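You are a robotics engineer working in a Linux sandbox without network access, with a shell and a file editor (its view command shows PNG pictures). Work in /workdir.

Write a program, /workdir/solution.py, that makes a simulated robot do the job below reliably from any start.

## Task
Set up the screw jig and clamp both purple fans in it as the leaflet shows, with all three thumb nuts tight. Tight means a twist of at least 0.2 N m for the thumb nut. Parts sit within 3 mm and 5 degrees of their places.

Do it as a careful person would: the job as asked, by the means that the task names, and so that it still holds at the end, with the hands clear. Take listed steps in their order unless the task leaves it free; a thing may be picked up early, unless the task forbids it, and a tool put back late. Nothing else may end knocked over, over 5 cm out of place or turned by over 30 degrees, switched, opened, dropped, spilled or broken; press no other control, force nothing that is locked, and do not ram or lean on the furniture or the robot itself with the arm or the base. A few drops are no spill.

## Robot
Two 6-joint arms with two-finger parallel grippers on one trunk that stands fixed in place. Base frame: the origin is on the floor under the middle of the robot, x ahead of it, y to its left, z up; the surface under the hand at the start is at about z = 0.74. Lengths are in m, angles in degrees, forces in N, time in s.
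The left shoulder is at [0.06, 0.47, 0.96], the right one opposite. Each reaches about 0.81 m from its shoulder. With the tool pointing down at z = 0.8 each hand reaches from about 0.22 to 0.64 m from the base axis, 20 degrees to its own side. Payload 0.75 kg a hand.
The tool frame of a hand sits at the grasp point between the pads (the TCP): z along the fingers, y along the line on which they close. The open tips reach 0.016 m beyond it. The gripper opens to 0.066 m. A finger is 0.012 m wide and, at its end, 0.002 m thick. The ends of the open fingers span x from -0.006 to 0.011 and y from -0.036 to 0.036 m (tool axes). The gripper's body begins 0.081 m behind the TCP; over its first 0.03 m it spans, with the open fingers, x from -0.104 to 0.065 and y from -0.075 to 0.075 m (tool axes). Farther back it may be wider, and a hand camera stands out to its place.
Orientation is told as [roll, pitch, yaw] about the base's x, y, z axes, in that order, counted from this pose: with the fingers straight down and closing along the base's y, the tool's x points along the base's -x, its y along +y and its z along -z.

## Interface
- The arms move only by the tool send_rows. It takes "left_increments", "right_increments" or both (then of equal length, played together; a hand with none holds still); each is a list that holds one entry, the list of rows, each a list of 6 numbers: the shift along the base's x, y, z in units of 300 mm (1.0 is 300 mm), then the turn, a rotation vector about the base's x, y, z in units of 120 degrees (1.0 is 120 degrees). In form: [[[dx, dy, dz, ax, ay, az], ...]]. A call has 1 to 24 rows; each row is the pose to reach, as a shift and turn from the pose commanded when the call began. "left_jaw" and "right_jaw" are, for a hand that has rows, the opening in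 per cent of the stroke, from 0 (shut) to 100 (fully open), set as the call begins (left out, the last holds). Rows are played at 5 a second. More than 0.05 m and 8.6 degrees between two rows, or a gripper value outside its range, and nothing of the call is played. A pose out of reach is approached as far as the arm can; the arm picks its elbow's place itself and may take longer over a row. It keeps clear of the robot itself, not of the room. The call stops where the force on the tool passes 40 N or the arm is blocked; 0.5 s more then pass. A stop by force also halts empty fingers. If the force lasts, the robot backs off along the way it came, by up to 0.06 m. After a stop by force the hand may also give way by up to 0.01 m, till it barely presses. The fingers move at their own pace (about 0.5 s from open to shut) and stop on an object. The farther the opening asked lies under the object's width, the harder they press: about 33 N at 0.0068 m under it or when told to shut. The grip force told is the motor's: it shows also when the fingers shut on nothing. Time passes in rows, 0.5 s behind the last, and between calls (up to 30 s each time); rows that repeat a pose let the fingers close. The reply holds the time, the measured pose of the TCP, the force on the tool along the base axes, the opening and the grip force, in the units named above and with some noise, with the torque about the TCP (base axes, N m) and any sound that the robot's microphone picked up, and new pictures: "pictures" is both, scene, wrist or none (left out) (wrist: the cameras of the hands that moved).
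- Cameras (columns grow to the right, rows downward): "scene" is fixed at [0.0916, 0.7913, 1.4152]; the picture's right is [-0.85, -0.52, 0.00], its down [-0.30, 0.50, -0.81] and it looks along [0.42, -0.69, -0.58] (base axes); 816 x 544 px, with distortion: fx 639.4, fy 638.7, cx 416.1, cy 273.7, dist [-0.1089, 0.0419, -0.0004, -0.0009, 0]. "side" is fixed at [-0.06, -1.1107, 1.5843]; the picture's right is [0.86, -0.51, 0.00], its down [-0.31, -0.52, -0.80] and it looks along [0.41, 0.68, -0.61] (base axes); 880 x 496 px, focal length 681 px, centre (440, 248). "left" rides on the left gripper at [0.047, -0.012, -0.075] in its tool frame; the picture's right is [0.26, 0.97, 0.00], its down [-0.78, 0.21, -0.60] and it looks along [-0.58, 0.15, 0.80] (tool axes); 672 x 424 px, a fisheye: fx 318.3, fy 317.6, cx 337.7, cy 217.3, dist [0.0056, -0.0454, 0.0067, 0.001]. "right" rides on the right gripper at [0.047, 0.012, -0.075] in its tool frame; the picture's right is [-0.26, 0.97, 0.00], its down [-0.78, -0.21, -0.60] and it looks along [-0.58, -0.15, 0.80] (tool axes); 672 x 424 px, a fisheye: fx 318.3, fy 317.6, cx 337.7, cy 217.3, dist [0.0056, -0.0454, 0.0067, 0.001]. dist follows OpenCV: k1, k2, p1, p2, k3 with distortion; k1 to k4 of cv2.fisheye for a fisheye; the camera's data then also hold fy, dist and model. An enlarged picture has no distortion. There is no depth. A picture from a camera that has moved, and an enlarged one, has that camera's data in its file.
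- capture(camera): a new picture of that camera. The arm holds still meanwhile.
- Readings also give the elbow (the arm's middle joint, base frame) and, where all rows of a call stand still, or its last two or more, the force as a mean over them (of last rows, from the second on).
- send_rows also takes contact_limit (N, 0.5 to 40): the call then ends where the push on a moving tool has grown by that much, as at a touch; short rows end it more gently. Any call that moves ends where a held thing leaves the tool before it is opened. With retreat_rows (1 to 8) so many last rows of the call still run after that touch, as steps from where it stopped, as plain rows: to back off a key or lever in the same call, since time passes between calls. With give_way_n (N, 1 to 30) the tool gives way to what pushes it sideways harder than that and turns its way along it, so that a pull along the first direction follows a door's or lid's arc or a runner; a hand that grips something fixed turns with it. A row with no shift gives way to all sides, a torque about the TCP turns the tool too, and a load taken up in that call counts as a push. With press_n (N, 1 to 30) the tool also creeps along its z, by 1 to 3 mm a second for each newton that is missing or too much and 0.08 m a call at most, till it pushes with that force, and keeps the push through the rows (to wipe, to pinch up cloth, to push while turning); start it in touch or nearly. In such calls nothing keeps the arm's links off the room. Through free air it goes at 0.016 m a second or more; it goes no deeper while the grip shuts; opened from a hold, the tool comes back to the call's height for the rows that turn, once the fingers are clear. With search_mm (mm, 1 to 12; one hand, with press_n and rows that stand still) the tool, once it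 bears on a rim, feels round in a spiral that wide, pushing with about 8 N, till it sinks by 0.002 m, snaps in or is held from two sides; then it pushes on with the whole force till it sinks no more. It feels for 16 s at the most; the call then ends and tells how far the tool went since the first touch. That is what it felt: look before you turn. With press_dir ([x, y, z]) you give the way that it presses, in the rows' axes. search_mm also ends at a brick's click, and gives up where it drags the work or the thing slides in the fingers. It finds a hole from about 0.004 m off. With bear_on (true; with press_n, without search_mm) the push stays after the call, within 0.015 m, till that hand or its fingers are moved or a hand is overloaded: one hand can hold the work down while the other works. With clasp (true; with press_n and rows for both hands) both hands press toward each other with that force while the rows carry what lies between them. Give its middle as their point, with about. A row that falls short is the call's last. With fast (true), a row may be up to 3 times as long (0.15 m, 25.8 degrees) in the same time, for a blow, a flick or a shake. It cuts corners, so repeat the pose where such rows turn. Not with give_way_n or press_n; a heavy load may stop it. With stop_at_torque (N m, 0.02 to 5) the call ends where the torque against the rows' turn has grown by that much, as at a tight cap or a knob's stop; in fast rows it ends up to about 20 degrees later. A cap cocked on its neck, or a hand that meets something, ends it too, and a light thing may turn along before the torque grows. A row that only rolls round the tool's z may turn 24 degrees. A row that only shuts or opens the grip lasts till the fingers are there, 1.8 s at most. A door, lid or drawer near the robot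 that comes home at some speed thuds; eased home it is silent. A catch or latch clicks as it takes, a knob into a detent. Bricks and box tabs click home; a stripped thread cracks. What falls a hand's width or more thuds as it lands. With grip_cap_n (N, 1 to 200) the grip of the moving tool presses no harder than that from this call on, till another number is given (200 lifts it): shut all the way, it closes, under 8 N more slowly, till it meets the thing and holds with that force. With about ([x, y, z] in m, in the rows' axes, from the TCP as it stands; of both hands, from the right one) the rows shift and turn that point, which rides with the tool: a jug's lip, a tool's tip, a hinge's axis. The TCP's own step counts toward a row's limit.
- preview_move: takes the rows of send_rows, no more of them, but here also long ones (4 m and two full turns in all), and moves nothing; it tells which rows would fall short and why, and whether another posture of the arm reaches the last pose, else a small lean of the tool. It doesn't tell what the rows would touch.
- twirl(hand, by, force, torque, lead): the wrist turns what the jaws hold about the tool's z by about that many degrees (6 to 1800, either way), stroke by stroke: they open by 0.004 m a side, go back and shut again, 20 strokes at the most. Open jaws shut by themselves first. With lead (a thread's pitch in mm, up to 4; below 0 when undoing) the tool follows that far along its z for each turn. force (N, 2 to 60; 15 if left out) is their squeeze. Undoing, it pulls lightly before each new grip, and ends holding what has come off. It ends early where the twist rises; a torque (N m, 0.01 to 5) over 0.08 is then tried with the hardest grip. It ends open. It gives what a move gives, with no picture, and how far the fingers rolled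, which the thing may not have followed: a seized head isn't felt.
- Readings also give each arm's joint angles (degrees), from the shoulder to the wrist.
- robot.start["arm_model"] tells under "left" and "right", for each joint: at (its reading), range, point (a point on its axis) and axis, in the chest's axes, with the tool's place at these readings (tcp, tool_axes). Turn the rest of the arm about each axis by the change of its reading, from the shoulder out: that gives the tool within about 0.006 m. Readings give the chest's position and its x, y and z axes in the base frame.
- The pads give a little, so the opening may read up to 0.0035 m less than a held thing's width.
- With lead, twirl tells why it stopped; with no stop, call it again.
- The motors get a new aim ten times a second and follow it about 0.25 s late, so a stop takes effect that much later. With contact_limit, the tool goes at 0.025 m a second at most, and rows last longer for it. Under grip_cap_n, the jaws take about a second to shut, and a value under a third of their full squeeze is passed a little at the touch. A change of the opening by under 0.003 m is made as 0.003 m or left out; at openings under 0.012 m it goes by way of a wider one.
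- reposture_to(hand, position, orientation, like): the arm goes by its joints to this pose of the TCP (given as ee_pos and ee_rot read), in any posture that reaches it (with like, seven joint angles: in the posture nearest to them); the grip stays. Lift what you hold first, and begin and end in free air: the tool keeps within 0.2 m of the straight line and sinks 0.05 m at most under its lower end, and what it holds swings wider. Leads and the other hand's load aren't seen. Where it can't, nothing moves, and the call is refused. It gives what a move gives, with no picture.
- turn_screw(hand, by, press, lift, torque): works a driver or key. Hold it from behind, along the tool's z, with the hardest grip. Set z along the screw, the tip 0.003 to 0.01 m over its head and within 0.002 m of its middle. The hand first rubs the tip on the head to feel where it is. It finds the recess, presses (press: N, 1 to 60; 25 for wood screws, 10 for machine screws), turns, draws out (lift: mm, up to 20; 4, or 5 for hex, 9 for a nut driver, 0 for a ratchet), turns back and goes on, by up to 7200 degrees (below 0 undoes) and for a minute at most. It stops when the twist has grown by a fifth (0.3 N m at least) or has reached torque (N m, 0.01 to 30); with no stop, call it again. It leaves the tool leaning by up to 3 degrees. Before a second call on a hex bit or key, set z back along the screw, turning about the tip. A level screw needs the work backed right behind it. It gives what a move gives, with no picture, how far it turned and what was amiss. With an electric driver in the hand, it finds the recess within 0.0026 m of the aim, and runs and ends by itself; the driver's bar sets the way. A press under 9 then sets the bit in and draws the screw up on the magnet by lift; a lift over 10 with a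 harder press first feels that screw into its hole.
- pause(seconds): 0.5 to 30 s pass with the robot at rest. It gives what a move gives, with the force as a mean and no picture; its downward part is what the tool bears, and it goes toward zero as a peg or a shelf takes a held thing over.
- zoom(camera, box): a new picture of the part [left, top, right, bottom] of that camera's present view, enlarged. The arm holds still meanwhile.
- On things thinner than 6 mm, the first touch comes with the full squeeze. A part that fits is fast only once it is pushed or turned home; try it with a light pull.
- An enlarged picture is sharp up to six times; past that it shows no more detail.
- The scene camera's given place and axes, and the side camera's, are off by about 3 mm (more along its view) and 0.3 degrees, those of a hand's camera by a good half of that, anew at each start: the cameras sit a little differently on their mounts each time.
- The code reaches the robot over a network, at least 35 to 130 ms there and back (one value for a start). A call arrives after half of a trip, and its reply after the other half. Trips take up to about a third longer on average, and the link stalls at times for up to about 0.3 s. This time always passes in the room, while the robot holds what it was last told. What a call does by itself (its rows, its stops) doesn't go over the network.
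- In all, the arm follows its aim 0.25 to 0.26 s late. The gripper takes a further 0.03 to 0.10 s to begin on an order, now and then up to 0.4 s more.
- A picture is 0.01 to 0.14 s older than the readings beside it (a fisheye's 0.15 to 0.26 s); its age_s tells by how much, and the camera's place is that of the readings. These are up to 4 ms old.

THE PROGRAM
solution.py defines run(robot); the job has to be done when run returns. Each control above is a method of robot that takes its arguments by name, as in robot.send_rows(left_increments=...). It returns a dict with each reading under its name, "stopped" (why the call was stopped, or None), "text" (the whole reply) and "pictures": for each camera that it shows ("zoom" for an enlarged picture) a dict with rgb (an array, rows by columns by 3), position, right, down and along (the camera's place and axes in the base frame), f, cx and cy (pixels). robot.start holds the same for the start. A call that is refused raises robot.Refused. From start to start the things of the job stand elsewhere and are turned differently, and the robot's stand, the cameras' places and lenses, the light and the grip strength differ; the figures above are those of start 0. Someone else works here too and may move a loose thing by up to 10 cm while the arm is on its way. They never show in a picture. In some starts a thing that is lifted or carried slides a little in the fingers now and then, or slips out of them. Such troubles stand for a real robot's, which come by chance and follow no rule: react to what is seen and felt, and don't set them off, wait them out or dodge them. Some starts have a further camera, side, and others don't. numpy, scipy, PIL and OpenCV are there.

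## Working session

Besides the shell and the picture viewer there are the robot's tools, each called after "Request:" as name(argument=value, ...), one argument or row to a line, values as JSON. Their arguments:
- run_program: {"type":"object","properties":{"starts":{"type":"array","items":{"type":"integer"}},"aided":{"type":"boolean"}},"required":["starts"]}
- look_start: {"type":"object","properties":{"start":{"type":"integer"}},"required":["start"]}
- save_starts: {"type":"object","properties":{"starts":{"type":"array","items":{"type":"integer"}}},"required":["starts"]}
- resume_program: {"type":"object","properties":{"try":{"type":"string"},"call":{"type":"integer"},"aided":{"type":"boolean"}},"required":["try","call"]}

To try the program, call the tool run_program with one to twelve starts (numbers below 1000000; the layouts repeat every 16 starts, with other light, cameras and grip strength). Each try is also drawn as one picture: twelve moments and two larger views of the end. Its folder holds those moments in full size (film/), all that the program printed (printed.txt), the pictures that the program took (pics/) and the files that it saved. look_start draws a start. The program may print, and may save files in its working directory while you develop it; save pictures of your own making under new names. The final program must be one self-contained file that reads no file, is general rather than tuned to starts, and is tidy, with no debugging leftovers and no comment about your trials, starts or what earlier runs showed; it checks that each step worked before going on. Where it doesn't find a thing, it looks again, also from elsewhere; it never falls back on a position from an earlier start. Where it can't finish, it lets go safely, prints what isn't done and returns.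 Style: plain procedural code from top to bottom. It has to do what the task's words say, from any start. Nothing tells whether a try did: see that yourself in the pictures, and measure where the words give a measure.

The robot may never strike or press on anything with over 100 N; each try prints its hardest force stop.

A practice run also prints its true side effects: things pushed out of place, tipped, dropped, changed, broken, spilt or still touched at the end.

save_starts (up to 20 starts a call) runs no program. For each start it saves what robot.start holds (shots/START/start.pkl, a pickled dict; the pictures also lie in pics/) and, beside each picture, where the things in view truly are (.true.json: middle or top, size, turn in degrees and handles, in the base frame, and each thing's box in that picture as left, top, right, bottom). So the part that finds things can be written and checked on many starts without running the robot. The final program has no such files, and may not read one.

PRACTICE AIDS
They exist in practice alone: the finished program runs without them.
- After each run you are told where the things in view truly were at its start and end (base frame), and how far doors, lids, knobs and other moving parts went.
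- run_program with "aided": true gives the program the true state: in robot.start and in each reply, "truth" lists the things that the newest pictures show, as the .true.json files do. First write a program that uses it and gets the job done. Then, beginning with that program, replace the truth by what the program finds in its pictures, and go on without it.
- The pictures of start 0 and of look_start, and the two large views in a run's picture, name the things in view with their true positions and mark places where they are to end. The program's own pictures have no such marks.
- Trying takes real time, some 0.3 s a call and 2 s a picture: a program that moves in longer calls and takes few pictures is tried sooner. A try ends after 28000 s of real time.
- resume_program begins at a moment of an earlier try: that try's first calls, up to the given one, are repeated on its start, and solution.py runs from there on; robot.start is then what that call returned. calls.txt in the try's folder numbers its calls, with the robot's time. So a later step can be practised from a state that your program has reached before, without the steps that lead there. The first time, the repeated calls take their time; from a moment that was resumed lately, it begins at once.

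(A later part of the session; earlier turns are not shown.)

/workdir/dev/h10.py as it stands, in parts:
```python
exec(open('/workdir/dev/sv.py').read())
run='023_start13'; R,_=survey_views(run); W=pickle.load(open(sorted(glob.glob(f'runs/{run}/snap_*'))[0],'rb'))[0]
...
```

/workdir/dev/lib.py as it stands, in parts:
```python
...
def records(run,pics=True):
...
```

```bash
cd /workdir && cat dev/lg.sh dev/sum.py dev/sv.py dev/t10.py dev/wrap.py; dev/lg.sh 025_33 520 775 'settle|lock|near|way' | cut -c1-170 | head -150
```

```text
#!/bin/bash
# lg.sh 025_19 from to [exclude-regex]
awk -F'[][ ]' -v a=$2 -v b=$3 '$2>=a && $2<=b' /workdir/runs/${1/_/_start}/log.txt | grep -v "${4:-XXXX}" | sed 's/  */ /g' | cut -c1-170
import sys,re,glob
# one token per move: kind hand lean w<wiggles> t<attempts> and oddities
for d in sorted(glob.glob('/workdir/runs/%s*'%sys.argv[1])):
    L=open(d+'/log.txt').read().split('\n'); out=[]; cur=None
    num=lambda l:[float(x) for x in re.findall(r'-?\d+\.?\d*',l[l.index(']')+1:])]
    for l in L:
        if 'MARK' in l: cur=[l.split()[0][1:]+':'+l.split('MARK ')[1][:4],0,[]]; out.append(cur)
        if cur is None: continue
        if ' plan ' in l and '[' in l: v=num(l); cur[0]+=('L' if 'left' in l else 'R')+'%d'%abs(v[5])+('' if 'True' in l else '>')
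        elif ' slide ' in l: cur[1]+=num(l)[0]>0
        elif '   held ' in l:
            v=num(l)
            if v[0]<.7 or max(map(abs,v[2:5]))>4 or max(map(abs,v[5:8]))>4: cur[2].append('held%.2f/%.0fmm/%.0fd'%(v[0],max(map(abs,v[2:5])),max(map(abs,v[5:8]))))
        elif ' check ' in l:
            v=num(l)
            if v[0]<.65 or v[2]>2: cur[2].append('check%.2f/%.1f'%(v[0],v[2]))
        elif ' locate ' in l and (num(l)[0]<.7): cur[2].append('loc%.2f'%num(l)[0])
        elif 'home False' in l: cur[2].append('nothome')
        elif 'STOPPED' in l: cur[2].append('STOP('+l.split('): ')[-1][:28]+')')
        elif 'seeking' in l: cur[2].append('seek')
        elif '  way' in l and max(num(l))<-3: cur[2].append('way%.0f'%max(num(l)))
        elif 'FAILED' in l or 'Error' in l or 'NOTE' in l: cur[2].append(l[l.find(']')+1:].strip()[:50])
    brief=len(sys.argv)>2
    print(d.split('/')[-1],L[-2][:70],'|',' '.join(c[0]+('w%d'%c[1] if c[1] else '')+(str(c[2]).replace("'","") if c[2] else '') for c in out if not brief or c[2] or c[1]>3))
exec(open('/workdir/dev/lib.py').read())
NAMES={'locating pin':'pin','guide bush':'bush','handle saddle':'saddle','purple hand fan':'fan','spacer sleeve':'sleeve','tail stop':'tail stop'}
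def load_state(W,A):
    WORLD.update(W); WORLD.setdefault('false',[])
    for k in HANDS:
        g=ARMS[k].get('gains',np.ones(3)); ARMS[k].clear(); ARMS[k].update(A[k]); ARMS[k].setdefault('gains',g)
def survey_views(run,R=None):
    R=R or records(run,False); W,A,n,clock=pickle.load(open(sorted(glob.glob(f'runs/{run}/snap_*'))[0],'rb')); views=[]
    for k in HANDS: ARMS[k].clear()
    for i in range(1,n+1):
        if 'left_joint angles' in R[i][2]: last=R[i][2]
        if R[i][0]=='capture':
            h=R[i][1]['camera']; p=dict(R[i][2]['pictures'][h]); p['raw']=cv2.imdecode(p['rgb'],1)
            views.append(dict(p,owner=h,joints=read_joints(h,last),gap=1000*last[h+'_grip_width'],n=i))
    load_state(W,A)
    for h in HANDS: balance_white(h,[placed(v) for v in views if v['owner']==h][:6])
    return R,[placed(v) for v in views]
def state_view(R,i):
    h=R[i][1]['camera']; p=dict(R[i][2]['pictures'][h]); p['rgb']=cv2.imdecode(p['rgb'],1)
    load_state(*R[i][2]['state']); take_readings(R[i][2]); return view_of(h,p)
exec(open('/workdir/dev/h7.py').read().split("if __name__")[0])
src=open('/workdir/dev/t9.py').read(); exec(src[src.index('def describe'):src.rindex('if __name__')])
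def world_of(run):
    fn=f'/workdir/dev/cache2_{run}.pkl'
    if os.path.exists(fn): load_state(*pickle.load(open(fn,'rb')))
    else:
        R,views=survey_views(run); WORLD.update(loose=[],lost=[]); notice(views)
        for k,p in truth_in_world(R,run):
            if k in('pin','bush') and not any(norm(middle(t)-p)<12 for t in known(k)) and missing(k): WORLD['loose'].append(loose_thing(k,RESTS[k][0],shift(*p[:2],TABLE)))
        WORLD['table']=map_table(views); pickle.dump((WORLD,ARMS),open(fn,'wb'))
if __name__=='__main__':
  for run in sys.argv[1:]:
    world_of(run); t=time.time(); print('=====',run,{k:len(known(k))-COUNTS[k] for k in COUNTS if len(known(k))!=COUNTS[k]})
    for kind,entry,seats in STEPS:
        out=[]; seats=list(seats); t1=time.time()
        for _ in range(10):
            if not seats: break
            p=plan_move(kind,entry,seats)
            if not p: out.append('NONE' if any(t['kind']==kind for t in WORLD['loose']) else 'none'); WORLD['seated'].append(thing_at(kind,seats.pop(0))); continue
            out.append(describe(p)+(' stand%.0f'%stand_room(p['take']['pose']@p['grip']['pose']) if stand_room(p['take']['pose']@p['grip']['pose'])<30 else '')); WORLD['loose']=[t for t in WORLD['loose'] if t is not p['thing']]
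            if 'seat' in p: WORLD['seated'].append(thing_at(kind,p['seat'])); seats=[q for q in seats if q is not p['seat']]
            else: WORLD['loose'].append(dict(p['spot'],moves=p['thing'].get('moves',0)+1))
        print(kind,' | '.join(out),'(%.0f s)'%(time.time()-t1))
    print('arcs',[(c[0],len(c[1])) if c else None for c in [longest_stroke(WORLD['plate']@n['pose']) for n in known('nut')]],'%.0f s'%(time.time()-t),flush=True)

# ======== development wrapper
import pickle as _pk, time as _tm, os as _os, traceback as _tb, glob as _gl
class _Rec:
    def __init__(s,robot): s.r=robot; s.start=robot.start; s.Refused=robot.Refused; s.n=0; s.f=open('rec.pkl','wb'); s.dump('start',{},robot.start); s.clock=robot.start.get('clock',0)
    def dump(s,name,kw,reply):
        d={k:v for k,v in reply.items() if k!='pictures'}
        d['pictures']={c:dict(p,rgb=cv2.imencode('.png',p['rgb'],[cv2.IMWRITE_PNG_COMPRESSION,1])[1]) for c,p in reply.get('pictures',{}).items()}
        if d['pictures'] and 'plate' in WORLD and WORLD['plate'][2,3]>0: d['n']=s.n; d['state']=({k:v for k,v in WORLD.items() if k not in('robot','table')},ARMS)
        _pk.dump((name,kw,d),s.f); s.f.flush()
    def __getattr__(s,name):
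        def call(**kw):
            reply=getattr(s.r,name)(**kw); s.n+=1; s.dump(name,kw,reply); s.last=reply; s.clock=reply.get('clock',s.clock)
            if reply.get('stopped'): say('STOPPED',name,reply['stopped'])
            return reply
        return call
_LOG=open('log.txt','w')
np.set_printoptions(precision=1,suppress=True,linewidth=200)
def say(*a):
    r=WORLD.get('robot'); print('[%d %.0f]'%(r.n,r.clock) if r else '',*[round(float(x),2) if isinstance(x,(float,np.floating)) else x for x in a],file=_LOG,flush=True)
    if a[0]=='MARK':
        _pk.dump(({k:v for k,v in WORLD.items() if k not in('robot','bare')},ARMS,r.n,r.clock),open('snap_%04d.pkl'%r.n,'wb'))
        if globals().get('STOP_AT')==a[1]: raise SystemError('dev stop')
_run=run
def run(robot):
    global wake_up,survey
    t=_tm.time(); c=_tm.process_time(); rec=_Rec(robot)
    if rec.clock>1:
        k=_os.getcwd().split('start')[-1].split('_')[0]; table=None
        for f in sorted(_gl.glob('/workdir/runs/*_start%s/snap_*.pkl'%k),reverse=True):
            W,A,n,clock=_pk.load(open(f,'rb')); table=W['table'] if table is None else table
            if abs(clock-rec.clock)<0.6 and f.split('/')[-2]!=_os.getcwd().split('/')[-1]: break
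        else:
            W=None
            for f in sorted(_gl.glob('/workdir/runs/*_start%s/rec.pkl'%k),reverse=True)[1:]:
                fh=open(f,'rb')
                try:
                    while W is None:
                        d=_pk.load(fh)[2]; clock=d.get('clock',clock)
                        if 'state' in d and abs(clock-rec.clock)<0.45: (W,A),n=d['state'],d.get('n',0); W['table']=table
                except Exception: pass
                if W: break
        WORLD.update(W,robot=rec); [ARMS[h].update(A[h]) for h in HANDS]; rec.n=n; say('RESUMED',f); [WORLD.setdefault('drift',0),WORLD.update(lost=WORLD.get('lost') if isinstance(WORLD.get('lost'),list) else [])]; [t.setdefault('seat',t['pose']) for t in WORLD['seated']]; [a.setdefault('held',None) for a in ARMS.values()]
        wake_up=lambda r:None; survey=lambda:True
    try: _run(rec)
    except Exception as e:
        say('Error',_tb.format_exc()[-900:] if 'dev stop' not in str(e) else 'dev stop'); print(repr(e))
    say('real',_tm.time()-t,'cpu',_tm.process_time()-c,'MB',__import__('resource').getrusage(0).ru_maxrss//1024)
def txt(r): return ' | '.join(l for l in r['text'].split('\n') if not l.startswith(('left','right','chest','clock')))[:330]
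def truth(name): return [(t['centre'],t['yaw'],t['tilt']) for t in WORLD['robot'].last.get('truth',[]) if name in t['name']]
[520 851] held 0.78 62 [-1. 0.3 1.1 0.3 0.3 0.3] 0.79
[520 851] home True [-3.2 3. 0.4 0.6 0.4 0.2] 3.25
[524 855] locate 0.76 81 1.48 1.0 [ 1.2 -2.2 0.3 -0.1 -0.1 -0.2]
[524 855] MARK bush
[524 855] plan left 10.95 False [ -11.6 0. 4.7 -0. -135. -0. ] [354.3 84.7 747.5] [360.6 22.5 747.5] False
[524 855] way left [0.0]
[527 867] locate 0.78 63 1.46 1.0 [ 0.8 -0.3 -0. -0. -0.1 0.5]
[529 871] settle [ 0.4 -1.6 -0.5 -0.2 -0.2 -0. ]
[530 872] settle [-0.2 0.4 0.6 0. 0.2 0. ]
[531 873] gripped 13.7 [-0.8 0.8 0.2 0.1 0.3 0.2]
[533 875] held 0.8 73 [-0.3 0.3 -0.7 0. -0.5 0. ] 0.85
[533 875] way left [0.0]
[535 878] lock left 0.95 254 2.5 0.01 [ 1.6 -0.8 0.5 -0. -0.6 -0. ]
[535 878] held 0.77 68 [-0. 0. -0.6 0. 1.2 0. ] 0.81
[536 880] near [-1.1 1.1 -5.8 0.8 0.3 -0.3]
[537 882] slide 0 [-0.6 1.1 -0.1 0.3 0.7 0.1] [-1.4 5.6 7.7]
[539 883] held 0.82 75 [ 0.3 -0. 0.2 0.2 -1.9 0.2] 0.84
[539 883] home True [-0.4 3.5 -1.1 1.3 2.8 0.5] 3.62
[543 887] locate 0.77 83 1.48 1.0 [ 0.4 -3.6 0.2 -0. -0. -0.3]
[543 887] MARK bush
[543 887] plan left 9.56 False [ 8.7 0. 1.3 0. 125. 0. ] [361. 19. 747.5] [325.1 51.6 747.5] False
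[543 887] way left [0.0]
[547 902] locate 0.77 48 1.49 1.0 [ 0.9 0.4 -0.1 0. 0. -0.2]
[549 904] settle [ 10.2 -0.6 -36.6 -0.5 -0.2 -1.5]
[550 906] settle [ 3.5 1.8 -35.3 -0.2 -0.3 -1.1]
[551 908] settle [ 2. -0.6 -33.9 -0.6 -0.1 -0.8]
[552 909] settle [ 0.5 -0.8 -32.1 -0.4 -0.3 -0.3]
[553 911] MARK bush
[553 911] plan left 12.64 False [ -12.6 0. 6.8 -0. -125. -0. ] [361.9 19.4 747.5] [325.1 51.6 747.5] False
[553 911] way left [0.0]
[557 923] locate 0.87 54 1.52 1.0 [-0.5 -0.4 -0.1 -0. -0. 0.1]
[559 928] settle [ 4.4 1.3 -49.6 0.8 -1.2 -0. ]
[560 930] settle [ -0.2 0.7 -43.2 0.7 -0.4 0.4]
[561 932] settle [ 1.1 2.6 -37.3 0.9 -0.3 0. ]
[562 934] settle [ 1.2 1.4 -28.9 0.4 -0.2 0.5]
[563 936] MARK bush
[563 936] plan left 20.56 False [ 8.7 0. 1.3 0. 125. 0. ] [361.4 19. 747.5] [325.1 51.6 747.5] False
[563 936] way left [0.0]
[567 950] locate 0.72 38 1.4 1.0 [ 0. 0.7 -0. 0. 0. -0.6]
[567 950] identify bush 1.16 [370.9 17.6 747.5] [-1. 0. 0.] None
[569 956] settle [ 1.6 0.6 -42.5 -0.9 0.3 -1. ]
[570 958] settle [ 0.1 -0.3 -35.1 -0.4 0. -0.4]
[571 960] settle [ 1.4 -0.2 -33.9 -0.4 -0.4 -0.2]
[572 961] settle [ 1.5 -0. -33.8 -0.4 -0.4 -0.1]
[573 963] MARK bush
[573 963] plan left 23.64 False [ -12.6 0. 6.8 -0. -125. -0. ] [361.4 19.8 747.5] [325.1 51.6 747.5] False
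[573 963] way left [0.0]
[577 975] locate 0.87 55 1.51 1.0 [ 0.2 -0.6 -0.1 -0. -0. 0.8]
[579 980] settle [ 1. 1.4 -52. 1.2 -0.9 1.1]
[580 982] settle [ -0.6 4.9 -48.2 1.3 -0.5 0.8]
[581 984] settle [ 2.2 -2.5 -36. 0.1 -0.4 0.3]
[582 986] settle [ 1.8 0.7 -28.5 0.1 -0.5 0.5]
[583 988] MARK bush
[583 988] plan left 31.56 False [ 8.7 0. 1.3 0. 125. 0. ] [361.6 19.1 747.5] [325.1 51.6 747.5] False
[583 988] way left [0.0]
[587 1002] locate 0.69 33 1.39 1.0 [-0.1 0.6 -0.1 0. 0. -0.7]
[587 1002] identify bush 1.3 [371.1 17.3 747.5] [-1. 0. 0.] None
[589 1008] settle [ 1.2 0.6 -44.3 -1.1 0.2 -0.6]
[590 1010] settle [ 0.8 1.2 -37.1 -0.6 -0.1 -0.1]
[591 1012] settle [ 0.4 0.4 -35.9 -0.5 -0.1 -0.2]
[592 1014] settle [ 0.9 -1.2 -33.4 -0.6 -0.1 0. ]
[593 1016] MARK bush
[593 1016] plan left 34.64 False [ -12.6 0. 6.8 -0. -125. -0. ] [361.6 19.8 747.5] [325.1 51.6 747.5] False
[593 1016] way left [0.0]
[597 1028] locate 0.85 51 1.49 1.0 [ 0.1 -0.5 -0. -0. -0. -0. ]
[599 1033] settle [ 0.2 0.8 -51.1 1.3 -1.2 1.3]
[600 1036] settle [ -0.5 3. -44.5 1.2 -0.6 0.7]
[601 1038] settle [ 1.1 -1.9 -34.7 0.2 -0.2 0.3]
[602 1039] settle [ 1.8 -0.6 -27.4 -0.1 -0. 0.5]
[603 1041] MARK bush
[603 1041] plan left 42.56 False [ 8.7 0. 1.3 0. 125. 0. ] [361.6 19.3 747.5] [325.1 51.6 747.5] False
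[603 1041] way left [0.0]
[607 1054] locate 0.73 36 1.43 1.0 [ 0.4 0.4 -0.1 0. 0. 0.2]
[607 1054] identify bush 1.25 [371.4 17. 747.5] [-1. 0. 0.] None
[609 1061] settle [ 0.5 0.4 -42.5 -1.4 0.1 -0.5]
[610 1063] settle [ 0.8 0.9 -35.3 -0.5 0.3 -0.3]
[611 1065] settle [ 0.7 -0.3 -34.1 -0.6 0.2 -0.4]
[612 1066] settle [ 0.7 -0.2 -32.9 -0.4 -0.4 -0.2]
[613 1068] MARK bush
[613 1068] plan left 45.64 False [ -12.6 0. 6.8 -0. -125. -0. ] [362. 19.8 747.5] [325.1 51.6 747.5] False
[613 1068] way left [0.0]
[617 1081] locate 0.73 46 1.4 1.0 [-0.5 -0.4 -0.1 -0. -0. -0.2]
[617 1081] identify bush 1.3 [371. 16.6 747.4] [-1. 0. 0.] True
[619 1087] settle [ 0.5 1.9 -49.7 1.6 -1.1 1.5]
[620 1090] settle [ 0.3 2.4 -43.2 1. -0.6 1. ]
[621 1092] settle [ -0. 1.2 -35. 0.6 -0.4 0.6]
[622 1093] settle [ 0.4 1.1 -26.2 0.4 -0.1 0.3]
[623 1095] MARK bush
[623 1095] plan left 53.56 False [ 8.7 0. 1.3 0. 125. 0. ] [361.5 19.4 747.5] [325.1 51.6 747.5] False
[623 1095] way left [0.0]
[627 1109] locate 0.63 34 1.32 1.0 [-0. 0.3 -0. 0. 0. 0.1]
[627 1109] identify bush 1.22 [370.9 17. 747.5] [-1. 0. 0.] None
[629 1115] settle [ 1.1 -1. -41.7 -1.6 0.7 -1.1]
[630 1117] settle [ 0.9 0.8 -35.2 -0.8 -0.1 -0.5]
[631 1118] settle [ 1.3 -0. -33.3 -0.8 -0.2 -0.2]
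[632 1119] settle [ 0.6 -0.6 -31.7 -0.8 -0.4 -0.3]
[633 1121] MARK bush
[633 1121] plan left 56.64 False [ -12.6 0. 6.8 -0. -125. -0. ] [361.5 19.7 747.5] [325.1 51.6 747.5] False
[633 1121] way left [0.0]
[637 1135] locate 0.83 55 1.49 1.0 [-0.2 -0.5 -0. -0. -0. -0.5]
[639 1140] settle [ 2.1 3.3 -49. 1.9 -1.3 1.7]
[640 1142] settle [ 0.8 1.3 -40.7 0.9 -0.5 1.2]
[641 1144] settle [ -0.1 0.1 -34.1 0.6 -0.3 0.7]
[642 1146] settle [ 0.2 -0.4 -26.2 0.2 -0.5 0. ]
[643 1148] MARK bush
[643 1148] plan left 64.56 False [ 8.7 0. 1.3 0. 125. 0. ] [361.3 19.2 747.5] [325.1 51.6 747.5] False
[643 1148] way left [0.0]
[647 1161] locate 0.69 38 1.35 1.0 [0.3 0.4 0. 0. 0. 0.2]
[647 1161] identify bush 1.19 [371. 16.8 747.5] [-1. 0. 0.] None
[649 1168] settle [ 1.8 0.8 -42. -1.7 0.6 -1. ]
[650 1170] settle [ 0.9 0.2 -35.5 -1. -0. -0.7]
[651 1172] settle [ 1. -0.3 -34. -1. -0.1 -0.3]
[652 1173] settle [ 1. 0.1 -33.2 -0.6 -0.3 -0.2]
[653 1175] MARK bush
[653 1175] plan left 67.64 False [ -12.6 0. 6.8 -0. -125. -0. ] [361.6 19.6 747.5] [325.1 51.6 747.5] False
[653 1175] way left [0.0]
[657 1189] locate 0.89 55 1.5 1.0 [-0.2 -0.5 -0.1 -0. -0. 0.3]
[659 1194] settle [ 0.2 0.6 -51.9 2.3 -1. 1.9]
[660 1196] settle [ 0.9 2.6 -44.8 1.8 -0.5 1.1]
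[661 1198] settle [ 1.1 1.9 -37.3 0.8 -0.1 0.7]
[662 1200] settle [ 0.5 2.1 -30.1 0.6 -0.1 0.4]
[663 1202] MARK bush
[663 1202] plan left 75.56 False [ 8.7 0. 1.3 0. 125. 0. ] [361.4 19.1 747.5] [325.1 51.6 747.5] False
[663 1202] way left [0.0]
[667 1215] locate 0.71 39 1.4 1.0 [-0.1 0.6 -0.1 0. 0. -0. ]
[667 1215] identify bush 1.25 [370.8 17. 747.5] [-1. 0. 0.] None
[669 1221] settle [ 2.1 0.2 -43.2 -1.9 0.7 -1.5]
[670 1223] settle [ 1.1 0.4 -35.3 -1.1 0.2 -0.6]
[671 1225] settle [ 0.8 -1. -32.7 -1. 0. -0.3]
[672 1226] settle [ -0.1 -0.4 -31.7 -0.5 -0.2 -0.1]
[673 1228] MARK bush
[673 1228] plan left 78.64 False [ -12.6 0. 6.8 -0. -125. -0. ] [361.4 19.7 747.5] [325.1 51.6 747.5] False
[673 1228] way left [0.0]
[677 1242] locate 0.71 46 1.38 1.0 [ 0.2 -0.3 -0.1 -0. -0. 0.4]
[677 1242] identify bush 1.33 [373.2 16.1 744.7] [-1. 0. 0.1] True
[679 1248] settle [ 2.1 1.3 -49.6 2.7 -1.1 2.3]
[680 1250] settle [ 0.5 -0. -43. 1.4 -0.4 1.2]
[681 1252] settle [ 0.9 0.4 -33.8 0.8 -0.6 0.9]
[682 1254] settle [ 1.2 1.4 -25.2 0.3 -0.4 0.4]
[683 1256] MARK bush
[683 1256] plan left 86.56 False [ 8.7 0. 1.3 0. 125. 0. ] [361.6 19.3 747.5] [325.1 51.6 747.5] False
[683 1256] way left [0.0]
[687 1269] locate 0.67 35 1.36 1.0 [ 0. 0.8 -0.1 0. 0. 0.8]
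[687 1269] identify bush 1.24 [371. 17.5 747.5] [-1. 0. 0.] None
[689 1276] settle [ 3.5 1.4 -42.3 -2.3 0.7 -1.4]
[690 1277] settle [ 1.3 0.4 -36.1 -1.4 0.5 -0.7]
[691 1279] settle [ 0.7 -0.7 -32.6 -0.9 0.1 -0.4]
[692 1280] settle [ 1.5 -2.2 -31.5 -1.3 -0.2 -0.6]
[693 1283] MARK bush
[693 1283] plan left 89.64 False [ -12.6 0. 6.8 -0. -125. -0. ] [361.6 20. 747.5] [325.1 51.6 747.5] False
```

```bash
cd /workdir && dev/lg.sh 025_33 470 520 'settle|lock|near|way' ; cat dev/lib.py; cat > dev/q1.py <<'E'
exec(open('/workdir/dev/sv.py').read())
R=records('025_start33',False)
for i in (546,549,552,556,559,562):
    d=R[i][2]; print(i,R[i][0],d['text'][:900].replace('\n',' | '))
E
python3 dev/q1.py; cat src/40_arms.py
```

```text
[470 762] held 0.98 83 [-0.5 0.2 -0.3 -0.2 -0. -0. ] 0.97
[470 762] way left [0.0]
[472 765] lock left 0.82 255 0.79 0.1 [ 0.2 -0.5 0.3 0.1 -0. -0. ]
[472 765] held 0.86 72 [ 0.1 0.1 0.5 0.1 0.9 -0. ] 0.82
[473 767] near [ -0.4 -1.6 -10.4 -0.2 -0.1 -0.2]
[474 768] near [ 0. -1.2 -10.1 -0.2 -0.2 -0.1]
[475 769] slide 0 [ 0. 0. -5.2 0.1 0.1 -0.3] [ 0.1 -0.3 1.5]
[476 770] slide 0 [ 0.3 0.3 -0.3 -0. 0.1 0.2] [0. 0.7 4.6]
[478 771] held 0.97 78 [-0.3 -0. 0.1 0.1 -0.6 -0. ] 0.96
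[478 771] home True [ 0.4 0.5 -0.2 0.5 0.3 0.2] 0.5
[482 775] lock left 0.84 289 0.74 0.33 [-0. -0.4 0.2 0. -0.1 -0. ]
[482 775] check bush 0.95 74 0.34 0.8
[482 775] MARK bush
[482 775] plan left 12.53 False [ 8.7 0. 1.3 0. 125. 0. ] [486.6 509.6 759.5] [367.5 149.4 747.5] False
[482 775] way left [-6.9, -5.1, 0.0]
[486 790] locate 0.86 71 1.55 1.0 [-1.8 -0.1 -0.5 -0.1 0.1 0. ]
[488 793] settle [-0.1 0. 0.1 -0.5 -0.3 0.4]
[489 794] settle [ 0.6 0.2 1. -0.4 0. 0.2]
[490 796] gripped 13.7 [ 0.9 0.9 0.9 -0.2 -0. 0.2]
[492 797] held 0.86 66 [-0.8 0.3 -1.5 -0.1 -1. 0.1] 0.85
[492 797] way left [-13.8, 0.0]
[495 807] lock left 0.84 114 1.48 0.1 [ 0.8 -1.8 -0.8 -0.2 -0.2 -0.1]
[495 807] held 0.9 71 [ 0.2 -0. -0.2 0.1 1.4 -0.1] 0.89
[496 809] near [ 1.1 -0.3 -3.9 -0.3 0.4 -0.8]
[497 810] slide 0 [-1.9 1.3 0.8 0.1 0.3 -0.5] [-4. 3.2 5.9]
[499 811] held 0.87 67 [ 0. -0. -0. 0. 0.2 -0.1] 0.91
[499 811] home True [-2.4 1.6 0.7 0.3 0.5 -0.5] 2.54
[503 814] locate 0.84 67 1.5 1.0 [ 2. -2.3 -0.5 0. -0. -0. ]
[503 814] MARK bush
[503 814] plan left 15.52 False [ -11.6 0. 4.7 -0. -135. -0. ] [369.5 147.2 747.5] [353.1 86.9 747.5] False
[503 814] way left [0.0]
[507 831] locate 0.83 73 1.52 1.0 [-0.1 0.1 -0.9 0. -0. 0.3]
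[509 834] settle [ 1.3 0.5 0.7 0.5 -0.4 0.8]
[510 836] settle [-0.4 -1.1 0.1 0.2 -0.2 0.5]
[511 837] gripped 13.7 [-1.1 0.6 -0.4 0.3 0.1 -0. ]
[513 838] held 0.77 67 [-1. 0.2 0.6 -0.3 -0.3 -0.3] 0.79
[513 838] way left [-28.1, -8.3, 0.0]
[516 846] lock left 0.95 200 2.71 0.03 [ 3.4 1.6 -1.5 0.3 -0.4 0.2]
[516 846] held 0.8 69 [ 0.1 -0. 0.1 0.1 0.5 0.1] 0.83
[517 849] near [-0.5 0.9 -3. 0.2 -0.2 0.1]
[518 850] slide 0 [-1.6 1.1 -0. 0.5 0.4 -0.2] [-3.7 5.9 9.5]
[520 851] held 0.78 62 [-1. 0.3 1.1 0.3 0.3 0.3] 0.79
[520 851] home True [-3.2 3. 0.4 0.6 0.4 0.2] 3.25
import sys,time,json,glob,os; sys.path.insert(0,'/workdir/dev')
from util import *
for f in sorted(glob.glob('/workdir/src/*.py')): exec(compile(open(f).read(),f,'exec'))
np.set_printoptions(precision=2,suppress=True,linewidth=200)
def overlay(view,things,others=(),k=1,im=None,col=None,spacing=3):
    im=cv2.resize(view['rgb'],None,fx=k,fy=k,interpolation=cv2.INTER_CUBIC) if im is None else im
    rows=outline(view,list(things),list(others),spacing)
    for (u,v),r in zip((project(view,rows[:,:3])+0.5)*k-0.5,rows): cv2.circle(im,(int(u*16),int(v*16)),9,col or ((255,0,0) if r[6:9].any() else (255,0,255)),-1,cv2.LINE_AA,4)
    return im
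def campose_mm(pic):
    U,_,V=np.linalg.svd(np.array([pic['right'],pic['down'],pic['along']]).T); return make_pose(U@V,np.array(pic['position'])*1000)
def readpose(r,h): return make_pose(Rotation.from_euler('xyz',r[h+'_ee_rot'],degrees=True).as_matrix()@np.diag([-1,1,-1]),np.array(r[h+'_ee_pos'])*1000)
from scipy.spatial import cKDTree
def shapefit(build,g,free,cases,nz,reaches=(8,6,4,3,2,2),prior=0.05):
    """build(g) sets SHAPES; cases(z) -> list of (view, things, others)"""
    g=dict(g); z=np.zeros(nz)
    def model(g,z):
        build(g); out=[]
        for view,things,others in cases(z):
            rows=outline(view,things,others,1); px,nn,_,_=linearise(view,rows,np.zeros(3),np.eye(6)[:,:1]); out.append((px,nn,rows[:,9]))
        return out
    def resid(ms,meas):
        r=[]
        for (px,nn,_),(P,N,w,P0) in zip(ms,meas):
            f=lambda p,n:np.c_[p,8*(n[:,0]**2-n[:,1]**2),16*n.prod(1)]
            d,j=cKDTree(f(px,nn)).query(f(P0,N)); r.append(np.where(d<2.5,((P-px[j])*nn[j]).sum(1)*np.sign((nn[j]*N).sum(1)),np.nan))
        return np.concatenate(r)
    for reach in reaches:
        ms=model(g,z); meas=[]
        for (view,_,_),(px,nn,k) in zip(cases(z),ms):
            o,w=edge_offsets(view,px[::3],nn[::3],k[::3]==2,reach); meas.append((px[::3]+o[:,None]*nn[::3],nn[::3],w,px[::3]))
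        y=resid(ms,meas); w=np.concatenate([m[2] for m in meas])
        A=[(y-resid(model(dict(g,**{f:g[f]+0.05}),z),meas))/0.05 for f in free]
        build(g); b0=build; build=lambda g:None
        A+=[(y-resid(model(g,z+0.03*e),meas))/0.03 for e in np.eye(nz)]; build=b0
        A=np.array(A).T; ok=np.isfinite(A).all(1)&(np.abs(A).max(1)<25); A,y,w=A[ok],y[ok],w[ok]; d=np.zeros(A.shape[1]); z0=np.r_[np.zeros(len(free)),z]
        for sc in (reach,reach/2,reach/3,reach/3):
            ww=w/(1+((y-A@d)/sc)**2)**2; H=A.T@(A*ww[:,None])+np.eye(len(d))*np.r_[[3]*len(free),[prior]*nz]; d=np.linalg.solve(H,A.T@(ww*y)-prior*z0)
        for j,f in enumerate(free): g[f]+=d[j]
        z=z+d[len(free):]
    r=y-A@d; good=(abs(r)<1)&(w>.2); build(g)
    print(' '.join('%s=%.2f'%(f,g[f]) for f in free),'| n',good.sum(),'/',len(r),'rms %.2f'%r[good].std())
    return g,z
def mount0(h):
    s=1 if h=='left' else -1
    U,_,V=np.linalg.svd(np.array([[0.2555*s,-0.776,-0.5767],[0.9668,0.2052*s,0.1522*s],[0,-0.5964,0.8027]])); return make_pose(U@V,[47,-12.4*s,-75.5])
def records(run,pics=True):
    out=[]
    with open(f'/workdir/runs/{run}/rec.pkl','rb') as f:
        while True:
            try: n,kw,d=pickle.load(f)
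            except (EOFError,pickle.UnpicklingError): break
            if pics:
                for p in d['pictures'].values(): p['rgb']=cv2.imdecode(p['rgb'],1)
            out.append((n,kw,d))
    return out
def say(*a): print(*[round(float(x),2) if isinstance(x,(float,np.floating)) else x for x in a])
def aimtrace(R,h):
    out=[];P=None
    for i,(n,kw,d) in enumerate(R):
        if n=='reposture_to' and kw['hand']==h: P=make_pose(Rotation.from_euler('xyz',kw['orientation'],degrees=True).as_matrix(),np.array(kw['position'])*1000)@DOWN; rows=[P]
        elif n=='send_rows' and h+'_increments' in kw:
            rows=[from_twist(np.array(r)*ROW_UNITS,P[:3,3])@P for r in kw[h+'_increments'][0]]; P=rows[-1]
        else: continue
        out.append((i,np.array([ideal_joints(invert(shoulder_of(h))@p)[0] for p in rows]),read_joints(h,d)))
    return out
class Replay:
    """Feeds recorded replies, whatever the arguments."""
    class Refused(Exception): pass
    def __init__(s,run): s.R=records(run); s.start=s.R[0][2]; s.n=0
    def __getattr__(s,name):
        def call(**kw):
            s.n+=1; assert s.R[s.n][0]==name,(s.n,name,s.R[s.n][0]); return s.R[s.n][2]
        return call
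def handmask(view,swell=0.7,k=3):
    px=np.stack(np.meshgrid(np.arange(0,view['rgb'].shape[1],k),np.arange(0,view['rgb'].shape[0],k)),-1).astype(float); eye=view['pose'][:3,3]
    m=np.isfinite(first_hit(eye,eye+sight_lines(view,px.reshape(-1,2)),view['hand'],swell)).reshape(px.shape[:2])
    return cv2.resize(m.astype(np.uint8),view['rgb'].shape[1::-1],interpolation=cv2.INTER_LINEAR)
def views_of(run):
    rb=Replay(run); wake_up(rb); out=[]
    for i,(n,kw,d) in enumerate(rb.R[1:],1):
        take_readings(d)
        if n=='capture': out.append(dict(view_of(kw['camera'],d['pictures'][kw['camera']]),n=i))
    return out
546 send_rows clock: 901.9 | left_ee_pos: [0.3195, -0.0065, 0.8177] | left_ee_rot: [-3.2, 37.6, 160.6] | left_ft_force: [-1.8, 4.8, 1.7] | left_mean force: [-1.24, 4.73, 1.24] | left_wrist_torque: [-0.13, 0.0, -0.09] | left_grip_width: 0.0661 | left_gripper_force: 0.0 | left_joint angles: [72.5, 38.0, 0.0, 90.0, -50.8, 42.3, -90.0] | left_elbow: [0.13, 0.2489, 1.1599] | right_ee_pos: [0.2288, -0.4985, 1.0185] | right_ee_rot: [-1.5, 12.8, -1.4] | right_ft_force: [-0.4, -0.3, -0.5] | right_mean force: [-0.1, -0.13, -0.01] | right_wrist_torque: [-0.02, 0.0, 0.0] | right_grip_width: 0.0246 | right_gripper_force: 0.1 | right_joint angles: [-6.5, -26.9, 0.0, 124.8, -2.6, 94.7, -5.3] | right_elbow: [-0.0218, -0.4611, 1.254] | left joints allow a turn about the tool's z of: [80.0, -260.0] | chest position: [-0.0, 0.0001, 0.9601] | chest axes: [[1.0, 0.0, 0.0], [0.0, 1.0, 0.0], [0.0, 0.0, 1.0]]
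549 send_rows clock: 904.4 | left_ee_pos: [0.3204, -0.0066, 0.8162] | left_ee_rot: [-3.3, 37.8, 160.6] | left_ft_force: [-1.8, 5.1, 1.5] | left_wrist_torque: [-0.04, 0.04, 0.03] | left_grip_width: 0.0255 | left_gripper_force: 0.0 | left_joint angles: [72.5, 38.3, 0.0, 89.8, -51.1, 42.4, -89.7] | left_elbow: [0.13, 0.2481, 1.159] | left hand out of reach, approached as far as the arm can: row 2 (row 2: the arm would meet the robot's body; short by 0.008 m and 0.0 degrees) | right_ee_pos: [0.2288, -0.4985, 1.0185] | right_ee_rot: [-1.5, 12.8, -1.4] | right_ft_force: [-0.4, -0.2, 0.7] | right_wrist_torque: [-0.01, 0.0, 0.0] | right_grip_width: 0.0246 | right_gripper_force: 0.0 | right_joint angles: [-6.5, -26.9, 0.0, 124.8, -2.6, 94.7, -5.3] | right_elbow: [-0.0218, -0.4611, 1.254] | left joints allow a turn about the tool's z of: [80.0, -10.0] | chest position: [-0.0, 0.0001, 0.9601] | chest axes: [[1.0, 0.0, 0.0], [0.0, 1.0, 0.0], [0.0, 0.0,
552 send_rows clock: 908.9 | left_ee_pos: [0.3296, -0.0064, 0.8117] | left_ee_rot: [-3.3, 37.6, 159.5] | left_ft_force: [0.8, -1.7, 0.9] | left_wrist_torque: [0.08, 0.0, 0.11] | left_grip_width: 0.0255 | left_gripper_force: 0.1 | left_joint angles: [71.1, 38.8, 0.0, 89.6, -51.3, 40.5, -91.3] | left_elbow: [0.1359, 0.2479, 1.1559] | left hand out of reach, approached as far as the arm can: row 3 (row 3: the arm would meet the robot's body; short by 0.007 m and 0.0 degrees) | right_ee_pos: [0.2288, -0.4985, 1.0185] | right_ee_rot: [-1.5, 12.8, -1.4] | right_ft_force: [0.3, -0.3, -0.4] | right_wrist_torque: [0.0, 0.0, -0.06] | right_grip_width: 0.0246 | right_gripper_force: 0.0 | right_joint angles: [-6.5, -26.9, 0.0, 124.8, -2.6, 94.7, -5.3] | right_elbow: [-0.0218, -0.4611, 1.254] | left joints allow a turn about the tool's z of: [80.0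, -10.0] | chest position: [-0.0, 0.0001, 0.9601] | chest axes: [[1.0, 0.0, 0.0], [0.0, 1.0, 0.0], [0.0, 0.0
556 send_rows clock: 923.3 | left_ee_pos: [0.3157, -0.005, 0.8699] | left_ee_rot: [0.1, -37.6, -18.3] | left_ft_force: [0.3, 0.4, 1.6] | left_mean force: [-0.06, -0.41, 1.95] | left_wrist_torque: [-0.01, 0.03, 0.02] | left_grip_width: 0.0655 | left_gripper_force: 0.1 | left_joint angles: [72.2, 30.7, 0.0, 91.4, -45.8, 43.6, 84.1] | left_elbow: [0.122, 0.2751, 1.1869] | right_ee_pos: [0.2288, -0.4985, 1.0185] | right_ee_rot: [-1.5, 12.8, -1.4] | right_ft_force: [1.1, -1.3, 0.3] | right_mean force: [-0.1, 0.06, -0.03] | right_wrist_torque: [0.03, -0.04, -0.01] | right_grip_width: 0.0246 | right_gripper_force: 0.0 | right_joint angles: [-6.5, -26.9, 0.0, 124.8, -2.6, 94.7, -5.3] | right_elbow: [-0.0218, -0.4611, 1.254] | left joints allow a turn about the tool's z of: [260.0, -90.0] | chest position: [-0.0, 0.0001, 0.9601] | chest axes: [[1.0, 0.0, 0.0], [0.0, 1.0, 0.0], [0.0, 0.0, 1.0]]
559 send_rows clock: 928.0 | left_ee_pos: [0.3315, -0.0096, 0.8333] | left_ee_rot: [1.8, -37.4, -19.6] | left_ft_force: [-1.5, 4.2, 1.7] | left_wrist_torque: [0.1, 0.01, 0.09] | left_grip_width: 0.0255 | left_gripper_force: 0.0 | left_joint angles: [70.8, 36.5, 0.0, 88.8, -48.1, 41.4, 85.2] | left_elbow: [0.1349, 0.2559, 1.1661] | right_ee_pos: [0.2288, -0.4985, 1.0185] | right_ee_rot: [-1.5, 12.8, -1.4] | right_ft_force: [-0.1, 0.1, 0.2] | right_wrist_torque: [0.01, 0.0, 0.04] | right_grip_width: 0.0246 | right_gripper_force: 0.1 | right_joint angles: [-6.5, -26.9, 0.0, 124.8, -2.6, 94.7, -5.3] | right_elbow: [-0.0218, -0.4611, 1.254] | left joints allow a turn about the tool's z of: [260.0, -90.0] | chest position: [-0.0, 0.0001, 0.9601] | chest axes: [[1.0, 0.0, 0.0], [0.0, 1.0, 0.0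], [0.0, 0.0, 1.0]]
562 send_rows clock: 934.3 | left_ee_pos: [0.334, -0.0101, 0.8126] | left_ee_rot: [2.6, -38.2, -20.8] | left_ft_force: [-0.6, 0.1, 2.4] | left_wrist_torque: [0.13, -0.01, 0.08] | left_grip_width: 0.0255 | left_gripper_force: 0.0 | left_joint angles: [70.7, 39.2, 0.0, 89.1, -51.9, 39.5, 88.5] | left_elbow: [0.1379, 0.248, 1.1549] | right_ee_pos: [0.2288, -0.4985, 1.0185] | right_ee_rot: [-1.5, 12.8, -1.4] | right_ft_force: [0.5, 0.1, 0.7] | right_wrist_torque: [-0.02, 0.0, -0.06] | right_grip_width: 0.0246 | right_gripper_force: 0.1 | right_joint angles: [-6.5, -26.9, 0.0, 124.8, -2.6, 94.7, -5.3] | right_elbow: [-0.0218, -0.4611, 1.254] | left joints allow a turn about the tool's z of: [150.0, -80.0] | chest position: [-0.0, 0.0001, 0.9601] | chest axes: [[1.0, 0.0, 0.0], [0.0, 1.0, 0.0], [0.0, 0.0, 1.0]]

# ---------------------------------------------------------------- the arms and their errors
# An arm's errors are a twist for each of its seven frames, a local twist of the tool, and the
# flex of each joint under the hand's weight. A Kalman filter learns them from the plate.

HANDS = ('left', 'right')
SIDE = {'left': 1, 'right': -1}
ARMS = {hand: {} for hand in HANDS}
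JOINT_AXES = 'zyyxyx'
JOINT_COLUMNS = [6 * i + 3 + 'xyz'.index(axis) for i, axis in enumerate(JOINT_AXES)]
LIMITS = np.array([(-170, 170), (-95, 69), (-72, 85), (-168, 168), (-100, 120), (-168, 168)]).T
STOPS = LIMITS + np.outer((-1, 1), (4, 0.8, 2, 8, 3, 8))
FLANGE = shift(200, 0, 0) @ turn('y', 90)
LINKS = [np.eye(4), shift(59.55, 0, 300), shift(300, 0, 0), np.eye(4), np.eye(4), FLANGE]
UPPER_ARM, FOREARM, ELBOW_SET = np.hypot(59.55, 300), 300, np.degrees(np.arctan2(59.55, 300))
DOWN = np.diag([-1.0, 1, -1, 1])
LOCAL, FLEX = slice(42, 48), slice(48, 54)
LOCAL_DOUBT = np.array([0.4, 0.4, 0.4, 0.08, 0.08, 0.08])


def shoulder_of(hand):
    return shift(60, 470 * SIDE[hand], 960)


def chain(base, links, joints):
    frames = [base]
    for axis, link, angle in zip(JOINT_AXES, links, joints):
        frames.append(frames[-1] @ turn(axis, angle) @ link)
    return frames


def joint_rates(frames, point):
    return frame_rates(frames, point)[:, JOINT_COLUMNS]


def read_frames(hand, joints):
    """The arm as its motors tell it."""
    return chain(shoulder_of(hand), LINKS, joints)


def joint_loads(hand, joints):
    frames = read_frames(hand, joints)
    return -joint_rates(frames, apply(frames[6], (0, 0, -100)))[2] / 5


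def true_frames(hand, joints):
    arm = ARMS[hand]
    return chain(arm['base'], arm['links'], joints + arm['errors'][FLEX] * joint_loads(hand, joints))


def set_errors(hand, errors):
    twists = [from_twist(twist) for twist in errors[:48].reshape(8, 6)]
    links = [link @ twist for link, twist in zip(LINKS, twists[1:])]
    links[5] = links[5] @ twists[7]
    ARMS[hand].update(errors=errors, base=shoulder_of(hand) @ twists[0], links=links)


def forget_errors(hand):
    doubts = np.r_[20, 20, 4, 0.3, 0.3, 0, np.tile([1, 1, 1, 0.15, 0.15, 0.15], 5), 1.5, 1.5, 1.5, 0.3, 0.3, 0.3,
                   LOCAL_DOUBT, 0, 0.5, 0.5, 0.5, 0.5, 0]
    doubts[JOINT_COLUMNS] = 2.5
    ARMS[hand]['doubt'] = np.diag(doubts ** 2)
    set_errors(hand, np.zeros(54))


def error_rates(hand, joints, point):
    frames = true_frames(hand, joints)
    rates = frame_rates(frames + frames[6:], point)
    return np.c_[rates, rates[:, JOINT_COLUMNS] * joint_loads(hand, joints)]


def tool_doubt(hand, joints, point):
    rates = error_rates(hand, joints, point)
    return rates @ ARMS[hand]['doubt'] @ rates.T


def fade_local_error(hand, travel):
    """What was learnt at one posture counts for less after the joints have travelled."""
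    arm, keep = ARMS[hand], np.ones(54)
    keep[LOCAL] = np.exp(-travel / 30)
    arm['doubt'] = arm['doubt'] * np.outer(keep, keep)
    arm['doubt'][LOCAL, LOCAL] += np.diag((1 - keep[LOCAL] ** 2) * LOCAL_DOUBT ** 2)
    set_errors(hand, arm['errors'] * keep)


def learn_errors(hand, joints, tool, point, covariance):
    """Takes in a measured pose of the tool; the covariance is that of its twist about the point."""
    arm = ARMS[hand]
    before, doubt = arm['errors'], arm['doubt']
    for _ in range(4):
        rates = error_rates(hand, joints, point)
        miss = to_twist(tool @ invert(true_frames(hand, joints)[6]), point)
        gain = doubt @ rates.T @ np.linalg.inv(rates @ doubt @ rates.T + covariance)
        set_errors(hand, before + gain @ (miss + rates @ (arm['errors'] - before)))
    doubt = doubt - gain @ rates @ doubt
    arm['doubt'] = (doubt + doubt.T) / 2


def ideal_joints(tool):
    """The joints of an arm without errors for a pose counted from its shoulder, and the wrist's distance."""
    wrist = tool[:3, 3] - 200 * tool[:3, 2]
    reach = norm(wrist)
    bend = np.arccos(np.clip((reach ** 2 - UPPER_ARM ** 2 - FOREARM ** 2) / (2 * UPPER_ARM * FOREARM), -1, 1))
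    lean = np.arctan2(norm(wrist[:2]), wrist[2]) - np.arctan2(FOREARM * np.sin(bend), UPPER_ARM + FOREARM * np.cos(bend))
    joints = [bearing(wrist), np.degrees(lean) - ELBOW_SET, np.degrees(bend) + ELBOW_SET - 90]
    rest = (turn('z', joints[0]) @ turn('y', joints[1] + joints[2]))[:3, :3].T @ tool[:3, :3] @ FLANGE[:3, :3].T
    wrist_joints = np.arctan2([rest[1, 0], norm(rest[0, 1:]), rest[0, 1]], [-rest[2, 0], rest[0, 0], rest[0, 2]])
    return np.r_[joints, np.degrees(wrist_joints)], reach


def rough_joints(hand, tool):
    arm = ARMS[hand]
    joints, reach = ideal_joints(invert(arm['base']) @ tool)
    joints[1:] -= arm['errors'][JOINT_COLUMNS[1:]]
    return joints, reach


def joints_for(hand, tool):
    """The readings at which the tool truly has this pose."""
    joints = np.clip(rough_joints(hand, tool)[0], *STOPS)
    for _ in range(3):
        frames = true_frames(hand, joints)
        rates = joint_rates(frames, frames[6][:3, 3])
        change = np.linalg.solve(rates.T @ rates + 0.002 * np.eye(6), rates.T @ difference(tool, frames[6]))
        joints = np.clip(joints + change, *STOPS)
    return joints


def read_pose(hand, reply):
    axes = Rotation.from_euler('xyz', reply[hand + '_ee_rot'], degrees=True).as_matrix()
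    return make_pose(axes, np.multiply(reply[hand + '_ee_pos'], 1000)) @ DOWN


def read_joints(hand, reply):
    """The joint angles, refined by the readings of the tool and the elbow."""
    told, side = reply[hand + '_joint angles'], -SIDE[hand]
    joints = np.array([side * told[0], told[1], told[3] - 90, side * told[4], told[5], side * told[6]])
    frames = read_frames(hand, joints)
    elbow = frames[2][:3, 3]
    rates = np.vstack([joint_rates(frames, frames[6][:3, 3]), joint_rates(frames, elbow)[:3] * [1, 1, 0, 0, 0, 0], np.eye(6)])
    misses = np.r_[difference(read_pose(hand, reply), frames[6]), np.multiply(reply[hand + '_elbow'], 1000) - elbow, np.zeros(6)]
    weights = 1 / np.repeat([0.1, 0.04, 0.1, 0.04, 0.04], 3)
    return joints + np.linalg.lstsq(rates * weights[:, None], misses * weights, rcond=None)[0]
```

```bash
cd /workdir && cat > dev/q1.py <<'E'
exec(open('/workdir/dev/sv.py').read())
import re,collections
for run in sorted(glob.glob('runs/025_*')):
    run=run[5:]; R=records(run,False); out=[]
    for i,(n,kw,d) in enumerate(R):
        ls=[l for l in d['text'].split('\n') if 'reach' in l or 'short' in l]
        if ls: out.append((i,ls[0][:5]+re.sub('.*can: ','',ls[0])[:150]))
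    print(run,len(out)); [print('   ',o) for o in out[:6]]
    if run.endswith('33'): print([k for k in R[549][2]], R[549][2]['stopped'])
E
python3 dev/q1.py
```

```text
025_start19 0
025_start20 0
025_start22 0
025_start23 0
025_start24 0
025_start26 0
025_start27 0
025_start29 0
025_start30 0
025_start32 0
025_start33 27
    (545, "left row 9 (row 9: the arm would meet the robot's body; short by 0.014 m and 1.0 degrees)")
    (549, "left row 2 (row 2: the arm would meet the robot's body; short by 0.008 m and 0.0 degrees)")
    (550, "left row 6 (row 6: the arm would meet the robot's body; short by 0.004 m and 0.0 degrees)")
    (551, "left row 5 (row 5: the arm would meet the robot's body; short by 0.004 m and 0.0 degrees)")
    (552, "left row 3 (row 3: the arm would meet the robot's body; short by 0.007 m and 0.0 degrees)")
    (571, "left row 3 (row 3: the arm would meet the robot's body; short by 0.009 m and 0.0 degrees)")
['stopped', 'text', 'clock', 'left_ee_pos', 'left_ee_rot', 'left_ft_force', 'left_wrist_torque', 'left_grip_width', 'left_gripper_force', 'left_joint angles', 'left_elbow', 'left hand out of reach, approached as far as the arm can', 'right_ee_pos', 'right_ee_rot', 'right_ft_force', 'right_wrist_torque', 'right_grip_width', 'right_gripper_force', 'right_joint angles', 'right_elbow', "left joints allow a turn about the tool's z of", 'chest position', 'chest axes', 'truth', 'pictures'] None
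025_start34 0
```

```bash
cd /workdir && sed -n 1,206p src/20_shapes.py | grep -n -i -A12 "palm" | head -70; ls dev runs | head -150 | tr '\n' ' '; grep -l preview dev/*.py
```

```text
129:def palm_shape(side):
130-    """Rail, wrist and the two blocks that stand out from the hand."""
131-    return make_shape('black', [box((-24, 24), (-76, 76), (-106, -78)), box((-32, 32), (-28, 28), (-215, -106)),
132-                                box((24, 66), (-12 * side - 14, -12 * side + 14), (-100, -73)),
133-                                box((-112, -32), (-23, 23), (-142, -96))], step=20)
134-
135-
136-SHAPES = {
137-    'plate': plate_shape(),
138-    'studs and label': make_shape('white', studs() + [box((-52, 52), (-120, -100), (-1, 0))], step=20),
139-    'leaflet': make_shape('white', [np.vstack([box((0, 290), (-210, 210), (0,)), box((144,), (-210, 210), (272,))])], step=20),
140-    'rack': make_shape('blue', [box((-87.5, 87.5), (-35, 35), (0, 12))], step=1),
141-    'pin': make_shape('white', [lathe([(4.8, 0), (6, 1.2), (6, 38.8), (4.8, 40)])]),
--
155:    'left palm': palm_shape(1), 'right palm': palm_shape(-1),
156-}
157-
158-
159-def thing_at(kind, pose):
160-    return {'kind': kind, 'pose': pose}
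161-
162-
163-def middle(thing):
164-    return apply(thing['pose'], SHAPES[thing['kind']]['middle'])
165-
166-
167-def hand_things(hand, tool, gap):
--
169:            thing_at(hand + ' palm', tool)]
170-
171-
172-def clearance(movers, things, enough=15.0):
173-    """The least distance between two groups of things, up to enough."""
174-    least = enough
175-    for mover, thing in itertools.product(movers, things):
176-        if norm(middle(mover) - middle(thing)) > SHAPES[mover['kind']]['radius'] + SHAPES[thing['kind']]['radius'] + least:
177-            continue
178-        for a, b in ((mover, thing), (thing, mover)):
179-            shape = SHAPES[b['kind']]
180-            points = apply(invert(b['pose']) @ a['pose'], SHAPES[a['kind']]['cloud'])
181-            points = points[((points > shape['low'] - least) & (points < shape['high'] + least)).all(1)]
dev: base.py cache2_023_start10.pkl cache2_023_start11.pkl cache2_023_start2.pkl cache2_023_start6.pkl cache_011_start14.pkl cache_011_start18.pkl cache_011_start3.pkl cache_011_start4.pkl cache_011_start6.pkl cache_011_start8.pkl cam.py colours.pkl dim.py e2.py e3.py e4.py e5.py e8.py ed.py f1.py f2.py f3.py f4.py g1.py g2.py g3.py h1.py h10.py h2.py h3.py h4.py h5.py h6.py h7.py h8.py h9.py kin.py lg.sh lib.py lint.py m1.py m10.py m11.py m12.pkl m12.py m13.pkl m13.py m14.pkl m14.py m2.pkl m2.py m3.py m4.py m5.py m6.py m7.py m8.py m9.py n1.py pics.py q1.py stop.py strip.py sum.py sv.py t1.py t10.py t11.py t12.py t2.py t3.py t4.py t5.pkl t5.py t6.py t7.py t8.py t9.py util.py vis0.py wrap.py x1.py x2.py x3.py x4.py x5.py x6.py x7.py x8.py  runs: 002_start0 003_start0 004_start0 004_start16 005_start12 006_start0 006_start3 007_start0 008_start0 009_start0 009_start5 010_start0 011_start11 011_start14 011_start17 011_start18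 011_start3 011_start4 011_start6 011_start8 012_start0 013_start0 014_start0 014_start3 014_start4 014_start8 015_start0 016_start0 017_start0 018_start0 019_start0 020_start0 021_start0 022_start0 022_start3 022_start4 022_start8 023_start1 023_start10 023_start11 023_start12 023_start13 023_start14 023_start15 023_start2 023_start5 023_start6 023_start7 023_start9 024_start10 025_start19 025_start20 025_start22 025_start23 025_start24 025_start26 025_start27 dev/x4.py
dev/x8.py
```

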